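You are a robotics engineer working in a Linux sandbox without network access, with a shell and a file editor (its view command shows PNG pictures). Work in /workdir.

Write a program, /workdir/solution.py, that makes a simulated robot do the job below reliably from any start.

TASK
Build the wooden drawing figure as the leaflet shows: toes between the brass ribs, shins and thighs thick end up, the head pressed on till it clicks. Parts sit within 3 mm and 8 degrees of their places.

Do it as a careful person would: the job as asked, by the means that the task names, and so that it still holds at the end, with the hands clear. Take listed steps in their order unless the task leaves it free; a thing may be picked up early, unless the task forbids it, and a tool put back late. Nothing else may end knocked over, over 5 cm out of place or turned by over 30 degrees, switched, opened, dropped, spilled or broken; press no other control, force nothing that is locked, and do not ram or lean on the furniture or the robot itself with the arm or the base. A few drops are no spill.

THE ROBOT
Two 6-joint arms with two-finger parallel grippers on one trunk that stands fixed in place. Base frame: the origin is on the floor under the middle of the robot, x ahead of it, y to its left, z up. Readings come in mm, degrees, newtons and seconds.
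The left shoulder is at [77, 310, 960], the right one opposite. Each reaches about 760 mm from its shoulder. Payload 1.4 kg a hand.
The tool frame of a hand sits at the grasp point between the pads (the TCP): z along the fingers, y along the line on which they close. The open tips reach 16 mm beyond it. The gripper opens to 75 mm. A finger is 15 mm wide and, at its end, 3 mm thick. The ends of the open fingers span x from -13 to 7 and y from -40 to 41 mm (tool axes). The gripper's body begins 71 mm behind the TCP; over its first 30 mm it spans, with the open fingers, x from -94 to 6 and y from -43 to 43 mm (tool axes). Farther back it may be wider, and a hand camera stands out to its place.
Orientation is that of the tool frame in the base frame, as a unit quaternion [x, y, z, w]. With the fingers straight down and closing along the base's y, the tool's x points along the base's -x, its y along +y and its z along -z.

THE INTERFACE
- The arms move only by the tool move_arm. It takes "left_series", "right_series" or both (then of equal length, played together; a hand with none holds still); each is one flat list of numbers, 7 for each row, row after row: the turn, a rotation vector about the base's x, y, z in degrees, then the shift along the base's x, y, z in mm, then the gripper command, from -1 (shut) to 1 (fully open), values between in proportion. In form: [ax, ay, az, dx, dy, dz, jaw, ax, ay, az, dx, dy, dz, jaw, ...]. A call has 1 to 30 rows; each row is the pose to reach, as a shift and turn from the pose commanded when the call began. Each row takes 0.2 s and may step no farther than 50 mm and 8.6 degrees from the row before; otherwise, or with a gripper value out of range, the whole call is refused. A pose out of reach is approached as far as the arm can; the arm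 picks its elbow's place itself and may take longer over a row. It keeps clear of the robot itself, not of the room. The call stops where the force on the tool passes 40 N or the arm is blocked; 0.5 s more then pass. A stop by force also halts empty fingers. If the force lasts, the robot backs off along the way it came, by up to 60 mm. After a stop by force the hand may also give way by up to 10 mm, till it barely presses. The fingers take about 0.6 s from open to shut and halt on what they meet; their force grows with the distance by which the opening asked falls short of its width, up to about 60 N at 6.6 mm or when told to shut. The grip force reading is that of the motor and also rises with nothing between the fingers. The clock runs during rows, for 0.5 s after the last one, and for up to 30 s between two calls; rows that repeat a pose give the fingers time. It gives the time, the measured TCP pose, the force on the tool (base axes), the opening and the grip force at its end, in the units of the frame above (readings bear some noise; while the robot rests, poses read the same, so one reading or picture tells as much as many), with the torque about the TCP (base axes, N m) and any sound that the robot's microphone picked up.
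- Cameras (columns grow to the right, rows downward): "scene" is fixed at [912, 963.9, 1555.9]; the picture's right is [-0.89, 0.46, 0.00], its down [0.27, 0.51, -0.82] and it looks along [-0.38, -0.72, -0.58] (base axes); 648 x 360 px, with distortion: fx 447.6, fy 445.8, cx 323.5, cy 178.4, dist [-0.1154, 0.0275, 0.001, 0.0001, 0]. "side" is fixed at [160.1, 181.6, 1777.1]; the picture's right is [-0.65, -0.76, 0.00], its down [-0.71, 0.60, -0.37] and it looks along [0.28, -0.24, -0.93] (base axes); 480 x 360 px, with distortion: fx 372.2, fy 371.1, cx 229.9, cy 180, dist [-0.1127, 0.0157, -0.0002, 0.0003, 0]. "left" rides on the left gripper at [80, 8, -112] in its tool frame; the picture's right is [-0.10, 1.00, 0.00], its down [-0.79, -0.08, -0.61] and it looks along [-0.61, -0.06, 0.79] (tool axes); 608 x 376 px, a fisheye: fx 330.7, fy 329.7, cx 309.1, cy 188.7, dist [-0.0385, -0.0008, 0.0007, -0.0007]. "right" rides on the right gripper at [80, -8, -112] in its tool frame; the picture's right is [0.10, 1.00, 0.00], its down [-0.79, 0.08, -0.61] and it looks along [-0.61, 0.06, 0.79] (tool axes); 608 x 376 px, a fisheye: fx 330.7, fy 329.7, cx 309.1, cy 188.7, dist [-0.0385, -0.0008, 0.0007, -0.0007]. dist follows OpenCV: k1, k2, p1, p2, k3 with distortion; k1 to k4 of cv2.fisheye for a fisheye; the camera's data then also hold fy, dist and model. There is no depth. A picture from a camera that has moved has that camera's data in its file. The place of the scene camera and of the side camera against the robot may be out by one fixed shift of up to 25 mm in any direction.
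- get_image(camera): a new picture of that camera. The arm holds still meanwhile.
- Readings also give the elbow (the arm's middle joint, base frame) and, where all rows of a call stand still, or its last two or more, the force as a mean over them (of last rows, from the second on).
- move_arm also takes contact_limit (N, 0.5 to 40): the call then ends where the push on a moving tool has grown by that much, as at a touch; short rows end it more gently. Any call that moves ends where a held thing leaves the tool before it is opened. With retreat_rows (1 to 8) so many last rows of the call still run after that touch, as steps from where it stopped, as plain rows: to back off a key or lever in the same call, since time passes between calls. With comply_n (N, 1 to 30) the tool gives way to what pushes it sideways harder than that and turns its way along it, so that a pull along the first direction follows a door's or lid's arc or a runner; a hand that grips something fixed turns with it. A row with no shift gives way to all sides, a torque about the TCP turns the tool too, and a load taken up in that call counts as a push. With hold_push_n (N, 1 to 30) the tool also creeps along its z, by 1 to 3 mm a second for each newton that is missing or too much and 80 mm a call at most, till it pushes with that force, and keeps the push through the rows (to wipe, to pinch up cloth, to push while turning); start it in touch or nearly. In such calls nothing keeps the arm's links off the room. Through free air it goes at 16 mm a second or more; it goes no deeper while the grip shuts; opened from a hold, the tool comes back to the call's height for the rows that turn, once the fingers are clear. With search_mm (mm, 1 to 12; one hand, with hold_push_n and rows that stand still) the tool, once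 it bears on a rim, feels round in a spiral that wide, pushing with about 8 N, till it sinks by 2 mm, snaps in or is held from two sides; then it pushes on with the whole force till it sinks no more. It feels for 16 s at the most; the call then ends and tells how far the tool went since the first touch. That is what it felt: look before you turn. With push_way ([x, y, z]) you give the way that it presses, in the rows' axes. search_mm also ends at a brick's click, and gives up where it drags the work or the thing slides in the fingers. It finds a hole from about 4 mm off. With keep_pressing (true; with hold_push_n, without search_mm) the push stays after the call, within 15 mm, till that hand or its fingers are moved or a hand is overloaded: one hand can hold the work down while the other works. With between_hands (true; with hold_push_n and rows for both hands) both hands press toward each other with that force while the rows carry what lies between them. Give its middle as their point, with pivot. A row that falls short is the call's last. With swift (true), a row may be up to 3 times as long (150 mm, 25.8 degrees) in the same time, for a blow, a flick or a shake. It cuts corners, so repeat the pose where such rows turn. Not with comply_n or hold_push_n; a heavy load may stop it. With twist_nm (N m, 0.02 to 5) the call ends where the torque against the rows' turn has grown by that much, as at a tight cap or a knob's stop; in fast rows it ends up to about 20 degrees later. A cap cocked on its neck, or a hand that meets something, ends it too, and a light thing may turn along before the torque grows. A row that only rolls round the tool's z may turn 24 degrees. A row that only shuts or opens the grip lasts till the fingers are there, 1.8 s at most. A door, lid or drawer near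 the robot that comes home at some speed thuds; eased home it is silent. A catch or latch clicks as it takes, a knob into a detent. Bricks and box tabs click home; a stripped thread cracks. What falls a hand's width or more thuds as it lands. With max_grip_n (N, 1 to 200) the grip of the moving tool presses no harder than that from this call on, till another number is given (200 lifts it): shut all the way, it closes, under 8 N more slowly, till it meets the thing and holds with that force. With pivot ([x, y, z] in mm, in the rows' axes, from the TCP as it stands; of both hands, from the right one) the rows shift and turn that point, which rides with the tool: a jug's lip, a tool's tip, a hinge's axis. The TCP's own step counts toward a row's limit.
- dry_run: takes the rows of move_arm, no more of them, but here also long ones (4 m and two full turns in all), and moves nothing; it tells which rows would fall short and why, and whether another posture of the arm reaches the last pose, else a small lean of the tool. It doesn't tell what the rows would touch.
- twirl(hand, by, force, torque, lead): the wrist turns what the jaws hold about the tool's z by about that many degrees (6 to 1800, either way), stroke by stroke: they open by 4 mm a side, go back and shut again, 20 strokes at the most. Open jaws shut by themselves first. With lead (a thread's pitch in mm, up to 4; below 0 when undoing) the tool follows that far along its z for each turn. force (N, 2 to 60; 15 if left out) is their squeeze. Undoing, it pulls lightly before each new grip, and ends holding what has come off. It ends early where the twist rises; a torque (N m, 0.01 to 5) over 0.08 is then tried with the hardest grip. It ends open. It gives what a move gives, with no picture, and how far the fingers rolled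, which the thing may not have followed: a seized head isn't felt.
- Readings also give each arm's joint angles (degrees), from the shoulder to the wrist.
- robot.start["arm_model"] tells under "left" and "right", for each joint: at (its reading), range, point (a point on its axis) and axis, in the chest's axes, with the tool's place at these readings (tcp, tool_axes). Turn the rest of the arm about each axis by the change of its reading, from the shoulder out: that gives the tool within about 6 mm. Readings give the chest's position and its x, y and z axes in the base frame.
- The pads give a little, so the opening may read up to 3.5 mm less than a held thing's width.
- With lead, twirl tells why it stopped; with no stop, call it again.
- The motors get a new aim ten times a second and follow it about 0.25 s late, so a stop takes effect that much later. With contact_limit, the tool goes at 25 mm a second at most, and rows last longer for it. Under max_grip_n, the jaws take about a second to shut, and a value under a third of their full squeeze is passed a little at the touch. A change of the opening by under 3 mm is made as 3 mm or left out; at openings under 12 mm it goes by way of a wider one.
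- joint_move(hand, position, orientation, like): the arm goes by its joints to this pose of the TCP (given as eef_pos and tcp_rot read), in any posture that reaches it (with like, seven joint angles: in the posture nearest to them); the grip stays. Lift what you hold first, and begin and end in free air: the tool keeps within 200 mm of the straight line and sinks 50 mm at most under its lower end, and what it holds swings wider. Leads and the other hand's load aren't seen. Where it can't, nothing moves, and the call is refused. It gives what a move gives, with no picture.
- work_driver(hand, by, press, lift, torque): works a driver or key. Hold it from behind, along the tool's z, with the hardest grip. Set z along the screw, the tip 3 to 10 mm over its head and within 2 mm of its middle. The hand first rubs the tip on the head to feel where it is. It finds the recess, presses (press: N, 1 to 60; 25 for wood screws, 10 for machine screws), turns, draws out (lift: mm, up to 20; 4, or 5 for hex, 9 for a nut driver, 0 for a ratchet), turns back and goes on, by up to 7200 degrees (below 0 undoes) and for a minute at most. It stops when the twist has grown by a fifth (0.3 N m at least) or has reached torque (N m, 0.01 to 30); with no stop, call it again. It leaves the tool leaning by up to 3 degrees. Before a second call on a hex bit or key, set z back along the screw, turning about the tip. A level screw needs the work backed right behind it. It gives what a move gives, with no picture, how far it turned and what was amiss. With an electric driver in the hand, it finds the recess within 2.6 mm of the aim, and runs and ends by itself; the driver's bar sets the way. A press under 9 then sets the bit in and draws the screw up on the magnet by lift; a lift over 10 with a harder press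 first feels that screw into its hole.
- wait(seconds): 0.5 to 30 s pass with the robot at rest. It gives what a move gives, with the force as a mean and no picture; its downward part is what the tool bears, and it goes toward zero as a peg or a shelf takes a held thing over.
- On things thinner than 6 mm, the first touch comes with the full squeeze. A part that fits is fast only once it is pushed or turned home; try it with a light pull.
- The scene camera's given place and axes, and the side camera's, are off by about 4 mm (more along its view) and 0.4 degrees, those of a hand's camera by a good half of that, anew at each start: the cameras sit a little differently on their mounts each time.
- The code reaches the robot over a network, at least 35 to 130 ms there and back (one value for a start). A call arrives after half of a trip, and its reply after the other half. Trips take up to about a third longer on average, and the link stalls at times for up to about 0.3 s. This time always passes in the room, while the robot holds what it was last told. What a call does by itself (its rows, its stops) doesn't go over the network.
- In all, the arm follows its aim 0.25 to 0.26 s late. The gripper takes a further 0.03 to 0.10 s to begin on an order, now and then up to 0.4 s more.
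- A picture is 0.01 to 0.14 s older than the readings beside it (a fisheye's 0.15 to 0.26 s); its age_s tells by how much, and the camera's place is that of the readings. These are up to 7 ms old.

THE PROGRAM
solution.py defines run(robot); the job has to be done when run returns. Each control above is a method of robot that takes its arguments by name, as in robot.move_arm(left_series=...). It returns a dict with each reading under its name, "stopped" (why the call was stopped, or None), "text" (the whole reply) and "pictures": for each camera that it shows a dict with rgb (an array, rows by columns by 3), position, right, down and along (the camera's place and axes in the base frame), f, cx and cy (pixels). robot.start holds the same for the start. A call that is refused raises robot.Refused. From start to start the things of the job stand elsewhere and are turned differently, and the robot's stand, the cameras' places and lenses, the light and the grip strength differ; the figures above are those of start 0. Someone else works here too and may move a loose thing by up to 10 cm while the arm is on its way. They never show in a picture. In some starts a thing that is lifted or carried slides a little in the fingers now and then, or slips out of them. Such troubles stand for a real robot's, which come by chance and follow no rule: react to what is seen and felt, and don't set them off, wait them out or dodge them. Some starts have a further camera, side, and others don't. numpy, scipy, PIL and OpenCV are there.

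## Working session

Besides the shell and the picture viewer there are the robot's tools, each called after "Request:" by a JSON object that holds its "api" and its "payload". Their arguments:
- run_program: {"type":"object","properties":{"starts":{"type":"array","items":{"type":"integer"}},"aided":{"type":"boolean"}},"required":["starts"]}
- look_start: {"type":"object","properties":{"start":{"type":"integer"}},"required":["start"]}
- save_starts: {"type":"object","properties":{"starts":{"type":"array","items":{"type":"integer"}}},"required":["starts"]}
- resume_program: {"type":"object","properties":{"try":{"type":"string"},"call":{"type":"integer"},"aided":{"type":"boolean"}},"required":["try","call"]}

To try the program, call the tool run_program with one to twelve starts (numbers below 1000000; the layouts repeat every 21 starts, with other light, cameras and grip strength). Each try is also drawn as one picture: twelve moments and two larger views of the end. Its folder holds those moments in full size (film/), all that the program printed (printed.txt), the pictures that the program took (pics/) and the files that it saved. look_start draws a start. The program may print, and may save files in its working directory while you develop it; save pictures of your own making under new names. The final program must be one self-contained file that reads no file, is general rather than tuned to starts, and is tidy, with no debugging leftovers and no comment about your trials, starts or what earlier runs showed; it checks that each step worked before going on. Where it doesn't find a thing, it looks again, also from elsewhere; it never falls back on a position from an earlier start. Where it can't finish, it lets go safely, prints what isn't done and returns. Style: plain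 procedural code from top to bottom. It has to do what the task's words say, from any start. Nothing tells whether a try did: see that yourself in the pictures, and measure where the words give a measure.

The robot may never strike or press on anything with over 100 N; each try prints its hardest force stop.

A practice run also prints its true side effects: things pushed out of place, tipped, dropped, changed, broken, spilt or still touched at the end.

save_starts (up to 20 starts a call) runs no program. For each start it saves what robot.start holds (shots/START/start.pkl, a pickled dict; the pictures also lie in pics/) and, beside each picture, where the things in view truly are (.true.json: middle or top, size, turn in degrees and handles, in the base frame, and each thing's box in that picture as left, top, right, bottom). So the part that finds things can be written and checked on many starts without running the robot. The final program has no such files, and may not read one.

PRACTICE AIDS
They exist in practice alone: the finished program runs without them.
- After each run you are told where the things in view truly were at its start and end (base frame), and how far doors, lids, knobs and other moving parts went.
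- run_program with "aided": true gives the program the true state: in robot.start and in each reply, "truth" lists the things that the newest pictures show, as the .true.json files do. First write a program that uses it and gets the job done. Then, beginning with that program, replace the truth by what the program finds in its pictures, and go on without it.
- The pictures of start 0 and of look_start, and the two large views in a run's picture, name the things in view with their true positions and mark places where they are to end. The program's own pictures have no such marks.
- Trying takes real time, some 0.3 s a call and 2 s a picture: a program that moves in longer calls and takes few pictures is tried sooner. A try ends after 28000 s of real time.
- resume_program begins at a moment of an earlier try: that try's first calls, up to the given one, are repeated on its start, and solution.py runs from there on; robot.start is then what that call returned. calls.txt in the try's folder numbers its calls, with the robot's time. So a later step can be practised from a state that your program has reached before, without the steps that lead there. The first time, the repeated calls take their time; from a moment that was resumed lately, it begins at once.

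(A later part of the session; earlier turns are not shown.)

```bash
cd /workdir; cat src/a_geom.py src/b_arm.py
```

```text
from functools import cache
from types import SimpleNamespace

import cv2
import numpy as np
from scipy import ndimage, sparse
from scipy.spatial import ConvexHull
from scipy.spatial.transform import Rotation


# ---------------------------------------------------------------- poses (4 x 4, mm and degrees)

UP = np.array([0.0, 0.0, 1.0])


def unit(v):
    return v / (np.linalg.norm(v, axis=-1, keepdims=True) + 1e-12)


def pose(place=(0, 0, 0), turn=(0, 0, 0)):
    """A pose from a place and a rotation vector; either may be a stack."""
    place, turn = np.broadcast_arrays(np.array(place, float), np.array(turn, float))
    T = np.zeros(place.shape[:-1] + (4, 4))
    T[..., :3, :3] = Rotation.from_rotvec(turn.reshape(-1, 3), degrees=True).as_matrix().reshape(T[..., :3, :3].shape)
    T[..., :3, 3] = place
    T[..., 3, 3] = 1
    return T


def spin(axis, angle):
    return pose(turn=np.multiply.outer(np.array(angle, float), np.eye(3)["xyz".index(axis)]))


def raised(T, height):
    return pose(np.multiply.outer(np.array(height, float), UP)) @ T


def turned_about(point, turn, shift=(0, 0, 0)):
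    return pose(np.add(point, shift), turn) @ pose(np.negative(point))


def turn_of(T):
    return Rotation.from_matrix(T[..., :3, :3]).as_rotvec(degrees=True)


def heading_of(T):
    return np.degrees(np.arctan2(T[..., 1, 0], T[..., 0, 0]))


def angle(a, b):
    return np.degrees(np.arccos(np.clip((unit(a) * unit(b)).sum(-1), -1, 1)))


def inv(T):
    return np.linalg.inv(T)


def carry(T, points):
    return np.asarray(points, float) @ np.swapaxes(T[..., :3, :3], -1, -2) + (T[..., :3, 3] if np.ndim(points) == 1 else T[..., None, :3, 3])


def norm(v):
    return np.linalg.norm(v, axis=-1)


# ---------------------------------------------------------------- shapes: unions of convex pieces

def lathe(*rings, at=(0, 0, 0), sides=16):
    """Corners of a turned piece; a ring is (z, radius) or (z, radius along x, radius along y)."""
    t = np.arange(sides) * 2 * np.pi / sides
    return np.vstack([np.c_[r[1] * np.cos(t), r[-1] * np.sin(t), np.full(sides, r[0])] for r in rings]) + at


def bead(radius, height, at=(0, 0, 0)):
    return lathe(*[(z + height / 2, np.sqrt(radius ** 2 - z * z)) for z in np.linspace(-height / 2, height / 2, 7)], at=at)


def box(xs, ys, zs):
    return np.array([(x, y, z) for x in xs for y in ys for z in zs], float)


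def pin(x, half, foot, top):
    return np.vstack([box((x - half, x + half), (-half, half), (foot, top - 4)), box((x - 0.8, x + 0.8), (-0.8, 0.8), [top])])


def shape(pieces, holes=(), step=2.0, crisp=True):
    """The faces' planes, and samples along the edges with the normals of their two faces. A hole is (x, z, radius);
    crisp: whether edges show between two faces that are both in sight."""
    edges, planes, volumes = [], [], []
    for corners in pieces:
        hull = ConvexHull(corners)
        volumes.append(hull.volume)
        planes.append(hull.equations[np.unique(hull.equations.round(3) + 0.0, axis=0, return_index=True)[1]])
        for face, side in np.argwhere(hull.neighbors > np.arange(len(hull.neighbors))[:, None]):
            n1, n2 = hull.equations[[face, hull.neighbors[face, side]], :3]
            a, b = corners[np.delete(hull.simplices[face], side)]
            count = int(np.ceil(norm(b - a) / step)) if n1 @ n2 < 0.9999 else 0
            edges += [np.r_[a + (b - a) * (k + 0.5) / count, (b - a) / count, n1, n2] for k in range(count)]
    corners = np.vstack(pieces)
    middle = np.average([(piece.min(0) + piece.max(0)) / 2 for piece in pieces], 0, volumes)
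    form = SimpleNamespace(planes=np.vstack(planes), first=np.cumsum([0] + [len(p) for p in planes[:-1]]), corners=corners,
                           bounds=(corners.min(0), corners.max(0)), pieces=pieces, holes=holes, middle=middle, radius=norm(corners - middle).max())
    edges = np.array(edges)
    form.cloud = edges[np.unique(np.round(edges[:, :3] / (1.3 * step)), axis=0, return_index=True)[1], :3]
    for n1, n2 in ((slice(6, 9), slice(9, 12)), (slice(9, 12), slice(6, 9))):
        beside = edges[:, :3] + 0.1 * edges[:, n1] - 0.4 * unit(edges[:, n2] - edges[:, n1] * (edges[:, n1] * edges[:, n2]).sum(1)[:, None])
        edges = edges[distance_to(form, beside) > 0]
    sharp = list(crisp & ((edges[:, 6:9] * edges[:, 9:12]).sum(1) < 0.8))
    for x, z, radius in holes:
        ring, side = lathe((z, radius), at=(x, 0, 0), sides=12), 1 if z else -1
        edges = np.vstack([edges] + [np.r_[(a + b) / 2, b - a, side * UP, side * UP] for a, b in zip(ring, np.roll(ring, 1, 0))])
        sharp += [True] * len(ring)
    form.points, form.along, form.n1, form.n2, form.sharp = *np.split(edges, 4, axis=1), np.array(sharp)
    return form


def distance_to(form, points):
    """Signed distance of points (in the shape's frame) from the shape; a little short off its edges."""
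    height = points @ form.planes[:, :3].T + form.planes[:, 3]
    return np.maximum.reduceat(height, form.first, axis=-1).min(-1)


def hidden_by(form, points, eye, margin):
    """Which points (in the shape's frame) the shape, grown by margin, hides from the eye."""
    normals, offsets = form.planes[:, :3], form.planes[:, 3] - margin
    a = points @ normals.T + offsets
    b = eye @ normals.T + offsets - a
    t = -a / np.where(np.abs(b) < 1e-9, 1e-9, b)
    enter = np.maximum.reduceat(np.where(b < 0, t, 0), form.first, axis=1)
    leave = np.minimum.reduceat(np.where(b < 0, 1, t), form.first, axis=1)
    return (np.maximum(enter, 0) < np.minimum(leave, 1)).any(1)


# ---------------------------------------------------------------- cameras and edge fitting

def through_lens(view, points):
    x, y, z = np.moveaxis(points, -1, 0)
    r = np.sqrt(x * x + y * y) + 1e-9
    t = np.minimum(np.arctan2(r, z), 1.5)
    (k1, k2, k3, k4), (fx, fy), (cx, cy), square = list(view.dist), view.f.tolist(), view.centre.tolist(), t * t
    s = t * (1 + square * (k1 + square * (k2 + square * (k3 + square * k4)))) / r
    return np.stack([x * s * fx + cx, y * s * fy + cy], -1)


def project(view, points):
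    return through_lens(view, (points - view.T[:3, 3]) @ view.T[:3, :3])


def bearings(view, pixels):
    m = (pixels - view.centre) / view.f
    r = norm(m) + 1e-9
    t, k = r, view.dist
    for _ in range(8):
        t = r / (1 + t ** 2 * (k[0] + t ** 2 * (k[1] + t ** 2 * (k[2] + t ** 2 * k[3]))))
    return np.concatenate([m * (np.sin(t) / r)[..., None], np.cos(t)[..., None]], -1)


def sample(image, pixels):
    count = pixels.size // 2
    padded = np.zeros((count // 512 + 1, 512, 2), np.float32)
    padded.reshape(-1, 2)[:count] = pixels.reshape(-1, 2)
    values = cv2.remap(image, padded, None, cv2.INTER_LINEAR)
    return values.reshape(padded.size // 2, -1)[:count].reshape(pixels.shape[:-1] + image.shape[2:])


def tones(rgb):
    """Log brightness and two log colour ratios, so that exposure and colour cast only add a constant."""
    logs = np.log(cv2.GaussianBlur(rgb.astype(np.float32), (0, 0), 0.7) + 25)
    return cv2.transform(logs, np.array([[0.33, 0.34, 0.33], [1.3, -1.3, 0], [0.65, 0.65, -1.3]]))


def edges_seen(form, eye):
    ray = eye - form.points
    f1, f2 = (ray * form.n1).sum(1), (ray * form.n2).sum(1)
    chosen = np.flatnonzero((f1 * f2 < 0) | form.sharp & (np.minimum(f1, f2) > 0.15 * norm(eye - form.middle)))
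    return chosen[~hidden_by(form, form.points[chosen], eye, -0.25)] if len(form.first) > 1 else chosen


def in_sight(points, eyes, blockers):
    """Which points are seen from their eyes. A blocker is a shape, its pose and a margin."""
    eyes, shown = np.broadcast_to(eyes, points.shape), np.ones(len(points), bool)
    middles, way = np.array([carry(T, form.middle) for form, T, _ in blockers]).reshape(-1, 1, 3), eyes - points
    misses = norm(points + way * np.clip(((middles - points) * way).sum(-1) / (way * way).sum(1), 0, 1)[..., None] - middles)
    for (form, T, margin), miss in zip(blockers, misses):
        near = shown & (miss < form.radius + margin)
        if near.any():
            shown[near] = ~hidden_by(form, carry(inv(T), points[near]), carry(inv(T), eyes[near]), margin)
    return shown


def outline(form, T, view, blockers=()):
    """The edge samples that a view shows: points, pixels, normals in the picture and lengths in pixels."""
    chosen = edges_seen(form, carry(inv(T), view.T[:3, 3]))
    points = carry(T, form.points[chosen])
    pixels = project(view, points)
    along = project(view, points + form.along[chosen] @ T[:3, :3].T) - pixels
    shown = (norm(along) > 0.3) & (pixels > 4).all(1) & (pixels < np.array(view.tones.shape[1::-1]) - 5).all(1)
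    shown[shown] = in_sight(points[shown], view.T[:3, 3], blockers)
    return points[shown], pixels[shown], unit(along[shown, ::-1] * (1, -1)), norm(along)[shown]


def edge_profiles(view, pixels, normals, reach):
    """Edge strength along each normal, at half-pixel steps."""
    steps = np.arange(-2 * reach - 1, 2 * reach + 2) / 2
    line = pixels[:, None] + steps[:, None] * normals[:, None]
    sideways = normals[:, None, ::-1] * (1, -1)
    colours = sum(sample(view.tones, line + k * sideways) for k in (-1, 0, 1)) / 3
    return steps[1:-1], norm(colours[:, 2:] - colours[:, :-2])


def nearest_edges(view, pixels, normals, spread):
    """Offset along the normal, and weight, of the likeliest edge near each sample."""
    steps, strength = edge_profiles(view, pixels, normals, int(2 * spread + 1.5))
    before, here, after = strength[:, :-2], strength[:, 1:-1], strength[:, 2:]
    offsets = steps[1:-1] + 0.25 * np.clip((after - before) / np.maximum(2 * here - before - after, 1e-6), -1, 1)
    weights = ((here >= before) & (here > after)) * here ** 2 / (here ** 2 + 0.06 ** 2) * np.exp(-0.5 * (offsets / spread) ** 2)
    best = (np.arange(len(pixels)), weights.argmax(1))
    return offsets[best], weights[best]


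def edge_field(shades):
    """Edges as complex numbers of twice their normal's angle, near 1 in size where they are clear."""
    slope = cv2.Sobel(shades, -1, 1, 0, scale=0.125) + 1j * cv2.Sobel(shades, -1, 0, 1, scale=0.125)
    power = cv2.dilate((np.abs(slope) ** 2).sum(2), np.ones((5, 5)))
    field = (slope ** 2).sum(2) / (power + 0.025 ** 2)
    return np.dstack([field.real, field.imag]).astype(np.float32)


def edge_match(field, pixels, normals):
    nx, ny = np.moveaxis(normals, -1, 0)
    values = sample(field, pixels)
    return values[..., 0] * (nx * nx - ny * ny) + values[..., 1] * 2 * nx * ny


def pixel_rates(view, points, normals):
    """Pixels along each normal for a millimetre of shift along x, y and z."""
    return ((project(view, points + 0.01 * np.eye(3)[:, None]) - project(view, points)) * normals).sum(-1).T / 0.01


def blurred(image, sigma):
    return cv2.GaussianBlur(image, (0, 0), sigma)


def lattice(*axes):
    return np.stack(np.meshgrid(*axes, indexing="ij"), -1).reshape(-1, len(axes))


# ---------------------------------------------------------------- the arms: kinematics and servo

CHAIN = [((0, 0, 0), "z"), ((20, 0, 0), "y"), ((0, 0, 264), "y"), ((-60, 0, 245), "y"), ((0, 0, 73.9), "x"), ((0, 0, 0), "z")]
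TOOL = np.array([44, 0, 166.0])
LIMITS = np.array([(-148, -45, 2, -88, -88, -118), (148, 118, 175, 88, 88, 118)])
FRICTION = np.array([0.17, 0.38, 0.58, 0.78, 0.45, 0.35])  # degrees by which a joint trails its aim
DRAG, SAG = np.array([0, 0.055, 0, 0, 0, 0]), np.array([0, -0.02, 0, 0, 0, 0])  # what each N m of load adds to that: either way, and one way
PLAY = np.array([0.12, 0, 0, 0, 0.08, 0.04])  # degrees of backlash that the motors don't read
NEAR_ENOUGH = np.array([0.07, 0.05, 0.08, 0.1, 0.2, 0.5])  # degrees of error for which a joint isn't moved
FLEX = np.array([0, 0.04, 0.03, 0.39, 0.75, 0])  # degrees for each N m of load that the motors don't read
GIVE = np.degrees(1 / np.array([80, 80, 80, 10, 10, 10]))  # degrees for each N m by which the motors give way


def links(arm, q):
    """The frame after each joint, then the tool's."""
    frames = [arm.base]
    for k, (offset, axis) in enumerate(CHAIN):
        frames.append(frames[-1] @ pose(offset) @ spin(axis, q[..., k]))
    return frames[1:] + [frames[-1] @ pose(TOOL)]


def tool(arm, q):
    return links(arm, q)[-1]


def joints_for(arm, T):
    """Joint angles for tool poses; NaN beyond the arm's length."""
    T = inv(arm.base) @ T
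    x, y, z = np.moveaxis(carry(T, -TOOL), -1, 0)
    heading = np.degrees(np.arctan2(y, x))
    R = spin("z", -heading) @ T
    pitch = np.arctan2(-R[..., 0, 2], -R[..., 2, 2]) + np.pi
    out, up = np.hypot(x, y) - CHAIN[1][0][0] - CHAIN[4][0][2] * np.sin(pitch), z - CHAIN[4][0][2] * np.cos(pitch)
    upper, fore, crank = CHAIN[2][0][2], norm(CHAIN[3][0]), np.arctan2(-CHAIN[3][0][0], CHAIN[3][0][2])
    cosine = (out ** 2 + up ** 2 - upper ** 2 - fore ** 2) / (2 * upper * fore)
    elbow = np.arccos(np.where(np.abs(cosine) < 1, cosine, np.nan))
    shoulder = np.arctan2(out, up) - np.arctan2(fore * np.sin(elbow), upper + fore * np.cos(elbow))
    rest = [shoulder, elbow + crank, pitch - shoulder - elbow - crank, -np.arcsin(np.clip(R[..., 1, 2], -1, 1)), np.arctan2(R[..., 1, 0], R[..., 1, 1])]
    return np.stack([heading, *np.degrees(rest)], -1)


def levers(frames, point):
    """For each joint: how a degree of it moves the point (mm) and turns the tool (degrees)."""
    axes = np.stack([F[..., :3, "xyz".index(axis)] for F, (_, axis) in zip(frames, CHAIN)], -2)
    origins = np.stack([F[..., :3, 3] for F in frames[:6]], -2)
    return np.concatenate([np.cross(axes, point[..., None, :] - origins) * np.pi / 180, axes], -1)


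def loads(arm, q):
    """The torque of the arm's own weight on each joint, in N m."""
    frames = links(arm, q)
    masses = [(1, (0, 0, 132), 1.2), (2, (-30, 0, 122), 1.0), (3, (0, 0, 40), 0.85), (5, (0, 0, 66), 0.9)]
    return sum(-0.562 * kg * levers(frames, carry(frames[k], at))[..., 2] * (np.arange(6) <= k) for k, at, kg in masses)


def bend(arm, q):
    """True joint angles less those read, at the angles read."""
    return arm.offsets + arm.flex * loads(arm, q)


def as_read(arm, q):
    return q - bend(arm, q - bend(arm, q))


def joints_now(arm):
    return arm.read + bend(arm, arm.read) - PLAY * arm.way


def hand_pose(arm):
    return tool(arm, joints_now(arm))


def freedom(arm, q):
    """Degrees left to the nearest joint limit or to a nearly straight elbow; negative out of reach."""
    aim = q - arm.offsets
    room = np.minimum(aim - LIMITS[0], LIMITS[1] - aim).min(-1)
    return np.nan_to_num(np.minimum(room, (aim[..., 2] - 22) / 2), nan=-99)


def take_readings(arm, reply):
    T = pose(reply[arm.name + "_eef_pos"], Rotation.from_quat(reply[arm.name + "_tcp_rot"]).as_rotvec(degrees=True))
    arm.read, arm.width, arm.reply = joints_for(arm.nominal, T), reply[arm.name + "_width"], reply


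def camera_mount(side):
    T = np.eye(4)
    T[:3, :3] = Rotation.from_matrix([[-0.0974 * side, -0.7871, -0.6091], [0.9952, -0.077 * side, -0.0596 * side], [0, -0.612, 0.7908]]).as_matrix()
    T[:3, 3] = 79.6, 7.6 * side, -112
    return T


def new_arm(robot, name):
    side = 1 if name == "left" else -1
    chest = pose(robot.start["chest position"], Rotation.from_matrix(np.transpose(robot.start["chest axes"])).as_rotvec(degrees=True))
    arm = SimpleNamespace(robot=robot, name=name, side=side, base=chest @ pose((*robot.start["arm_model"][name]["point"][0][:2], 0)),
                          offsets=np.zeros(6), flex=FLEX, way=np.zeros(6), surplus=np.zeros(6), friction=np.array([FRICTION, FRICTION]),
                          opening=75.0, held=None, gripped=0.0, way_out=None, astray=False, mount=camera_mount(side))
    arm.nominal = SimpleNamespace(base=arm.base)
    take_readings(arm, robot.start)
    arm.aim = arm.read
    return arm


def in_steps(arm, path, pace, turn=6):
    """The joint path, divided so that no step moves the tool farther than pace or turns it by more than turn."""
    steps = [path[0]]
    for a, b in zip(path, path[1:]):
        poses = tool(arm, np.linspace(a, b, 9))
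        size = np.maximum(norm(np.diff(poses[:, :3, 3], axis=0)) / pace, norm(turn_of(poses[1:] @ inv(poses[:-1]))) / turn).max()
        steps += list(np.linspace(a, b, int(8 * size) + 2)[1:])
    return np.array(steps)


def send(arm, aims, **options):
    """Plays joint aims as rows. Tells whether all were played."""
    aims = in_steps(arm.nominal, [arm.aim, *aims], 46, 8)[1:]
    for first in range(0, len(aims), 30):
        start, poses = tool(arm.nominal, arm.aim), tool(arm.nominal, aims[first:first + 30])
        rows = np.c_[turn_of(poses @ inv(start)), poses[:, :3, 3] - start[:3, 3], np.full(len(poses), arm.opening / 37.5 - 1)]
        take_readings(arm, arm.robot.move_arm(**{arm.name + "_series": rows.ravel().tolist()}, **options))
        if arm.reply["stopped"] or "short by" in arm.reply["text"]:
            arm.aim, arm.astray = arm.read, True
            return False
        arm.aim = aims[first:first + 30][-1]
    return True


def regain_aim(arm):
    """After a stop the commanded pose is only roughly known: commands a known one."""
    arm.aim, T = arm.read, tool(arm.nominal, arm.read)
    take_readings(arm, arm.robot.joint_move(hand=arm.name, position=T[:3, 3].tolist(), orientation=Rotation.from_matrix(T[:3, :3]).as_quat().tolist(),
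                                            like=arm.reply[arm.name + "_joint angles"]))
    arm.astray = False


def trail(arm, way, load):
    return way * (np.where(way > 0, *arm.friction) + DRAG * np.abs(load)) + SAG * load


def follow(arm, path, pace=32, **options):
    """Moves through true joint angles, leading each joint by its friction; slow moves learn what that is. Tells whether the arm got there."""
    path, aims, before = in_steps(arm, [joints_now(arm), *path], pace), [], arm.read
    resting = np.ptp(path, axis=0) < NEAR_ENOUGH
    for change, wanted, load in zip(np.diff(path, axis=0) * ~resting, as_read(arm, path[1:]), loads(arm, path[1:])):
        way = np.where(np.abs(change) > 0.015, np.sign(change), arm.way)
        arm.way, arm.surplus = way, arm.surplus * (way == arm.way) * np.exp(-np.abs(change) / 6)
        lead = trail(arm, way, load) + arm.surplus
        aims += [wanted + PLAY * way + lead] if aims else [before + 0.7 * lead, wanted + PLAY * way + lead]
    done = send(arm, np.where(resting, arm.aim, aims + aims[-1:] * 2), **options)
    surplus = np.clip(arm.aim - arm.read - trail(arm, way, load), -0.5, 0.5) * (done and pace <= 10)
    lesson = 0.15 * surplus * (way * (arm.read - before) > 0.15)
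    arm.friction, arm.surplus = arm.friction + way * lesson * [way > 0, way < 0], surplus - lesson
    return done


def bear_down(arm, rest, point, forces):
    """Pushes straight down at a point with these forces in turn, from the joint aims with which the hand rests there."""
    torques = -np.outer(forces, np.degrees(levers(links(arm, joints_now(arm)), point)[:, 2]) / 1000)
    return send(arm, rest + torques * (GIVE + FLEX))
```

```bash
cd /workdir; cat src/i_work.py
```

```text
# ---------------------------------------------------------------- taking, setting down, threading and pressing

SQUEEZE = 45


def draw_off(arm, item):
    """Sets a gripped part straight on its pin or rod and draws it off in short steps. Tells whether it came; where it binds, it is let down again."""
    hand = hand_pose(arm)
    straight = levelled(item.T, carry(item.T, 7 * UP)) @ inv(item.T) @ hand
    glide(arm, raised(straight, 1.5), pace=3)
    for height in np.arange(10, item.rise, 10):
        if glide(arm, raised(straight, height), pace=3)[2] < -7:
            glide(arm, hand, pace=3)
            return False
    return True


def take(world, plan):
    arm, item, hand, way = plan.arm, plan.item, plan.start, way_off(plan.item.kind, plan.grip, plan.start)
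    distance = item.rise if way is UP else RISE
    park(world, other_arm(world, arm))
    set_jaws(arm, plan.grip.width + SLACK)
    go(world, arm, joints_for(arm, pose(distance * way) @ hand))
    view, before, earlier, item.views = photograph(arm), middle(item), item.views, None
    seen = fit([[item]], [aligned(view, [item], standing(world), 6)] + earlier, standing(world), doubt=(1, 1, 1, 0.1, 0.1, 2), drift=1)[0]
    require(agreement([item], [seen], standing(world)) > 0.3, f"the {item.kind} has moved")
    item.T = pose(carry(view.hand @ inv(seen.hand), middle(item)) - middle(item)) @ item.T
    hand = pose(middle(item) - before) @ hand
    note_way_out(arm, hand, distance, way)
    close_in(arm, pose(5 * way) @ hand, 1.5, way)
    require(norm(glide(arm, hand, pace=3)) < 6, f"the hand met something beside the {item.kind}")
    set_jaws(arm, 0, max_grip_n=SQUEEZE)
    in_hand = pose((0, -(inv(hand_pose(arm)) @ hand)[1, 3], 0)) @ inv(hand_pose(arm)) @ item.T
    if not max(plan.grip.width - 5, 1.5) < arm.width < plan.grip.width + 2 or on_pin(item) and not draw_off(arm, item):
        set_jaws(arm, max(plan.grip.width, arm.width) + SLACK)
        raise Mishap(f"the {item.kind} can't be lifted with this grip")
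    item.in_hand, item.grip, item.lay, item.troubles = in_hand, plan.grip, item.T, 0
    note_way_out(arm, hand, item.rise)
    arm.held, arm.gripped, item.rise, item.seat = item, arm.width, RISE, None
    world.loose, world.vacated = without_item(world.loose, item), world.vacated + [middle(item)]
    withdraw(arm)


def has_slipped(arm):
    return arm.width < 0.35 * arm.gripped


def let_go(plan, slack=SLACK):
    arm, way = plan.arm, way_off(plan.item.kind, plan.grip, plan.end)
    require(not has_slipped(arm), f"the {plan.item.kind} has slipped out", Lost)
    set_jaws(arm, plan.grip.width + slack)
    arm.held, plan.item.lay = None, None
    if way is not UP:
        note_way_out(arm, hand_pose(arm), RISE, way)


def set_down(world, plan):
    arm, item, hand = plan.arm, plan.item, plan.end
    go(world, arm, joints_for(arm, raised(hand, RISE)))
    note_way_out(arm, hand, RISE)
    glide(arm, raised(hand, 10))
    glide(arm, raised(hand, -1), pace=3)
    let_go(plan)
    item.T, item.moves = hand @ item.in_hand, item.moves + 1
    world.loose.append(item)
    withdraw(arm)


def sight_in(world, plan):
    """Measures the held part and what it goes on with both cameras. Gives the hand's pose at the seat, and the part's way from there."""
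    arm, item, seat, helper, own = plan.arm, plan.item, plan.seat, other_arm(world, plan.arm), photograph(plan.arm)
    require(not has_slipped(arm), f"the {item.kind} has slipped out", Lost)
    item.T = own.hand @ item.in_hand
    views = look_twice(world, helper, item, [own], carry(seat_pose(world, seat), lattice((-3, 3), (-3, 3), seat.lift - np.array([-1, 5, 10]))))
    park(world, helper)
    require(fit_hold(world, item, seat, views) > 0.3, f"the {item.kind} isn't seen in the hand")
    goal = nearest_fit(item, seat_pose(world, seat))
    return goal @ inv(item.in_hand), (item.T - goal)[:3, 3]


def as_planned(plan, hand):
    return norm((hand - plan.end)[:3, 3]) < 10 and norm(turn_of(hand @ inv(plan.end))) < 10


def onto_tip(world, arm, hand):
    """Lowers the held part past the hand's pose at the tip; where it is blocked, tries again a little to the side."""
    for aim in (hand, pose(np.r_[world.dice.normal(0, 0.6, 2), 0]) @ hand):
        close_in(arm, raised(aim, 2.5), 1)
        glide(arm, raised(aim, -4), pace=3)
        if glide(arm, raised(aim, -10), pace=3)[2] < 6.5:
            return
        glide(arm, raised(hand_pose(arm), 8))
    glide(arm, raised(hand, HOVER))


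def thread(world, plan):
    """Puts the held part on its rod or pin. Tells whether it did; it doesn't where the part lies in the hand otherwise than planned."""
    arm, item, lift, hand = plan.arm, plan.item, plan.seat.lift, plan.end
    go(world, arm, joints_for(arm, raised(hand, lift + HOVER)))
    note_way_out(arm, hand, lift + HOVER)
    for attempt in range(5):
        hand, off = sight_in(world, plan)
        if off[2] < lift - 4 and norm(off[:2]) < 4:
            break
        require(attempt < 4, f"the {item.kind} doesn't go on")
        withdraw(arm)
        if not as_planned(plan, hand):
            return False
        note_way_out(arm, hand, lift + HOVER)
        onto_tip(world, arm, raised(hand, lift))
    for height in np.arange(plan.stop + 0.5, off[2], 30)[::-1]:
        if glide(arm, raised(hand, height))[2] > 5:
            break
    let_go(plan)
    return True


def press_on(world, plan):
    """Presses the held head onto the neck till it is heard to click. Tells whether it did, as thread does."""
    arm = plan.arm
    for force in (20, 26, 30):
        go(world, arm, joints_for(arm, raised(plan.end, HOVER)))
        note_way_out(arm, plan.end, RISE)
        for attempt in range(4):
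            hand, off = sight_in(world, plan)
            if not as_planned(plan, hand):
                return False
            if attempt and norm(off[:2]) < 0.7 + 0.4 * attempt:
                break
            close_in(arm, raised(hand, 4), 0.7)
        glide(arm, raised(hand, -1), pace=3)
        rest, neck = arm.aim, seat_pose(world, plan.seat)[:3, 3]
        pressing = bear_down(arm, rest, neck, np.r_[np.linspace(0, force, 12), force, force])
        clicked = any(word in arm.reply.get("heard", "") for word in ("snap", "click"))
        if pressing:
            bear_down(arm, rest, neck, np.r_[np.linspace(force, 0, 8), 0, 0])
        if clicked:
            let_go(plan, 30)
            return True
    raise Mishap("the head doesn't click")


def check_seat(world, item):
    """Makes sure that a part has sunk into its seat. One that hasn't counts as loose again."""
    arm, seat, views = nearest_arm(world, item), item.seat, []
    park(world, other_arm(world, arm))
    set_jaws(arm, 75)
    for heights in ([0], np.arange(0, seat.lift + 1, 3)):
        views = fit_figure(world, seat, look_twice(world, arm, item, views), 0.7)[1]
        goal = nearest_fit(item, seat_pose(world, seat))
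        poses = raised(goal, heights)[:, None] @ spin("z", [0] if item.kind in ROUND else np.arange(-60, 61, 10))
        item.T = search(item.kind, poses, without(views, standing(world, item)), 1, 4)
        item.views = fit([[item]], views, standing(world), doubt=(2, 2, 2, 5, 5, 8), drift=0.3)[-2:]
        seen, height, turn = agreement([item], item.views, standing(world)) > 0.3, item.T[2, 3] - goal[2, 3], turn_of(item.T @ inv(nearest_fit(item, goal)))
        straight = item.kind in ROUND or abs(turn[2]) < 8 and norm(turn[:2]) < (9 if item.kind == "arm" else 4.5)
        if seen and (height < 4 and straight or item.kind == "head"):
            item.T, item.views = item.T if item.kind in BASES else goal, None
            return
        item.T, found = goal, item.T
    world.built = without_item(world.built, item)
    require(seen, f"the {item.kind} isn't in its seat", Lost)
    item.T, item.rise = found, max(seat.lift + HOVER - height, RISE)
    world.loose.append(item)
    raise Mishap(f"the {item.kind} doesn't sit right")


def count_as_built(world, item, seat):
    item.T, item.seat = nearest_fit(item, seat_pose(world, seat)), seat
    world.built.append(item)


# ---------------------------------------------------------------- deciding what to do next

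def best_plan(world, item, seats, detours):
    plans = [plan for seat in seats if (plan := plan_move(world, item, seat, detours))]
    return min(plans, key=lambda plan: plan.cost, default=None)


def examined(world, item):
    if not item.views:
        examine(world, item)
    return item


def plan_for_held(world, item, seats):
    """The held part goes on to its seat if it can and hasn't failed to twice; else it goes back on the table."""
    onward = seats if item.kind == seats[0].kind else []
    plan = item.troubles < 2 and (best_plan(world, item, onward, 0) or best_plan(world, item, onward, 1)) or plan_move(world, item, None, 0)
    if not plan:
        item.in_hand, item.troubles = inv(item.grip.T), -1
    return plan


def plan_ahead(world):
    """A move that an upper part needs before the figure grows too tall to reach past."""
    for step in STEPS[6:8] + STEPS[9:]:
        later = foreseen(world, step)
        for item in [item for item in world.loose if item.kind == step[0].kind and item.moves < 3]:
            if not plan_move(later, examined(world, item), step[0], 0):
                if plan := plan_move(world, item, step[0], 1, later) or plan_move(world, item, step[0], 2, later):
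                    return plan
    return None


def plan_for_loose(world, seats):
    """The plan for the part that gets to one of these seats with the fewest stops, else for a neighbour that is in its way."""
    items = sorted((item for item in world.loose if item.kind == seats[0].kind), key=lambda item: item.seat is None)
    require(items, f"no {seats[0].kind} is to be seen", Lost)
    items = items[:1] if items[0].seat else items
    for detours in range(3):
        for item in items:
            if plan := best_plan(world, examined(world, item), seats, detours):
                return plan
    for item in [item for item in items if not plan_move(world, item, None, 0)]:
        for other in sorted(without_item(world.loose, item), key=lambda other: norm(middle(other) - middle(item)))[:4]:
            if plan_move(changed(world, loose=without_item(world.loose, other)), item, None, 0):
                if plan := plan_move(world, examined(world, other), None, 0):
                    return plan
    return None


def advance(world, seats):
    """Brings a part to one of these seats, or at least nearer to that."""
    if in_hands(world):
        plan = plan_for_held(world, in_hands(world)[0], seats)
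    else:
        plan = seats[0].kind == "pelvis" and plan_ahead(world) or plan_for_loose(world, seats)
    require(plan, f"no grip gets a {seats[0].kind} to its place")
    if not plan.arm.held:
        take(world, plan)
    if not plan.seat:
        set_down(world, plan)
    elif (thread if plan.seat.lift else press_on)(world, plan):
        count_as_built(world, plan.item, plan.seat)
        withdraw(plan.arm)
        check_seat(world, plan.item)
        world.setbacks = 0


# ---------------------------------------------------------------- the job

def first_look(robot):
    arms = [new_arm(robot, name) for name in ("left", "right")]
    views = survey(arms)
    calibrate(arms, views)
    world = SimpleNamespace(arms=arms, mats=level(arms, views), stand=thing("stand", np.eye(4)), fixed=[], built=[], loose=[], vacated=[], refuted=[],
                            setbacks=0, lost=False, dice=np.random.default_rng(0))
    world.table = world.mats[0].T[2, 3]
    world.leaflets = find_leaflets(world, views)
    take_stock(world, views)
    return world


def look_again(world):
    """Looks the whole table over from new places, keeping off all places to which the figure may have been moved."""
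    top, views = max(carry(item.T, item.form.corners)[:, 2].max() for item in [world.stand] + world.built), []
    wary = changed(world, fixed=world.fixed + as_things([(shape([lathe((world.table, 125), (top, 125))], step=12), pose((*world.stand.T[:2, 3], 0)))]))
    for arm in world.arms:
        if not arm.held:
            set_jaws(arm, 75)
        for q in for_side(arm, SURVEY):
            q = q + world.dice.normal(0, (4, 3, 3, 4, 4, 6), (12, 6))
            q = q[freedom(arm, q) > 1]
            way = next((way for goal in q[travel_room(wary, arm, q) > 12][:2] if (way := route(wary, arm, goal)) is not None), None)
            if way is not None:
                require(follow(arm, way), f"the {arm.name} arm was stopped")
                views.append(photograph(arm))
        park(wary, arm)
    take_stock(world, views)


def recover(world):
    """After a setback: takes the hands clear, and looks for what is lost."""
    fallen = []
    for arm in world.arms:
        take_readings(arm, arm.robot.wait(seconds=0.5))
        if arm.held and has_slipped(arm):
            arm.held.T, arm.held.lay, world.lost = hand_pose(arm) @ arm.held.in_hand, None, True
            fallen, arm.held = [arm.held], None
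            set_jaws(arm, arm.gripped + SLACK)
        if arm.held:
            arm.held.troubles += 1
        withdraw(arm)
    for arm in sorted(world.arms, key=lambda arm: arm.held is not None):
        park(world, arm)
    for item in fallen:
        for seat in open_seats(world):
            if seat.kind == item.kind != "head" and norm((seat_pose(world, seat) - item.T)[:2, 3]) < 6:
                count_as_built(world, item, seat)
                check_seat(world, item)
                world.lost = False
    if world.lost:
        look_again(world)
        world.lost = False


def build(world):
    """Works through the leaflet's steps, and sees at the end that the arms are still in place."""
    for _ in range(40):
        if not open_seats(world):
            for item in [item for item in world.built if item.kind == "arm"]:
                check_seat(world, item)
            return
        advance(world, open_seats(world))
    raise Mishap("the work gets no further")


def clear_hands(world):
    for arm in world.arms:
        if arm.held and not has_slipped(arm) and (plan := plan_move(world, arm.held, None, 0)):
            set_down(world, plan)
    for arm in world.arms:
        park(world, arm)


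def run(robot):
    world, troubles = first_look(robot), (Mishap, robot.Refused, ValueError)
    for _ in range(25):
        try:
            if world.setbacks:
                recover(world)
            build(world)
            break
        except troubles as trouble:
            print("Setback:", trouble)
            world.setbacks += 1
            world.lost |= isinstance(trouble, Lost) or world.setbacks % 3 == 0
            if world.setbacks > 8:
                break
    try:
        clear_hands(world)
    except troubles as trouble:
        print("The hands aren't clear:", trouble)
    missing = [seat.kind for step in STEPS for seat in step if all(item.seat is not seat for item in world.built)]
    print("Not done: " + ", ".join(missing) + " not in place." if missing else "The figure is built.")
```

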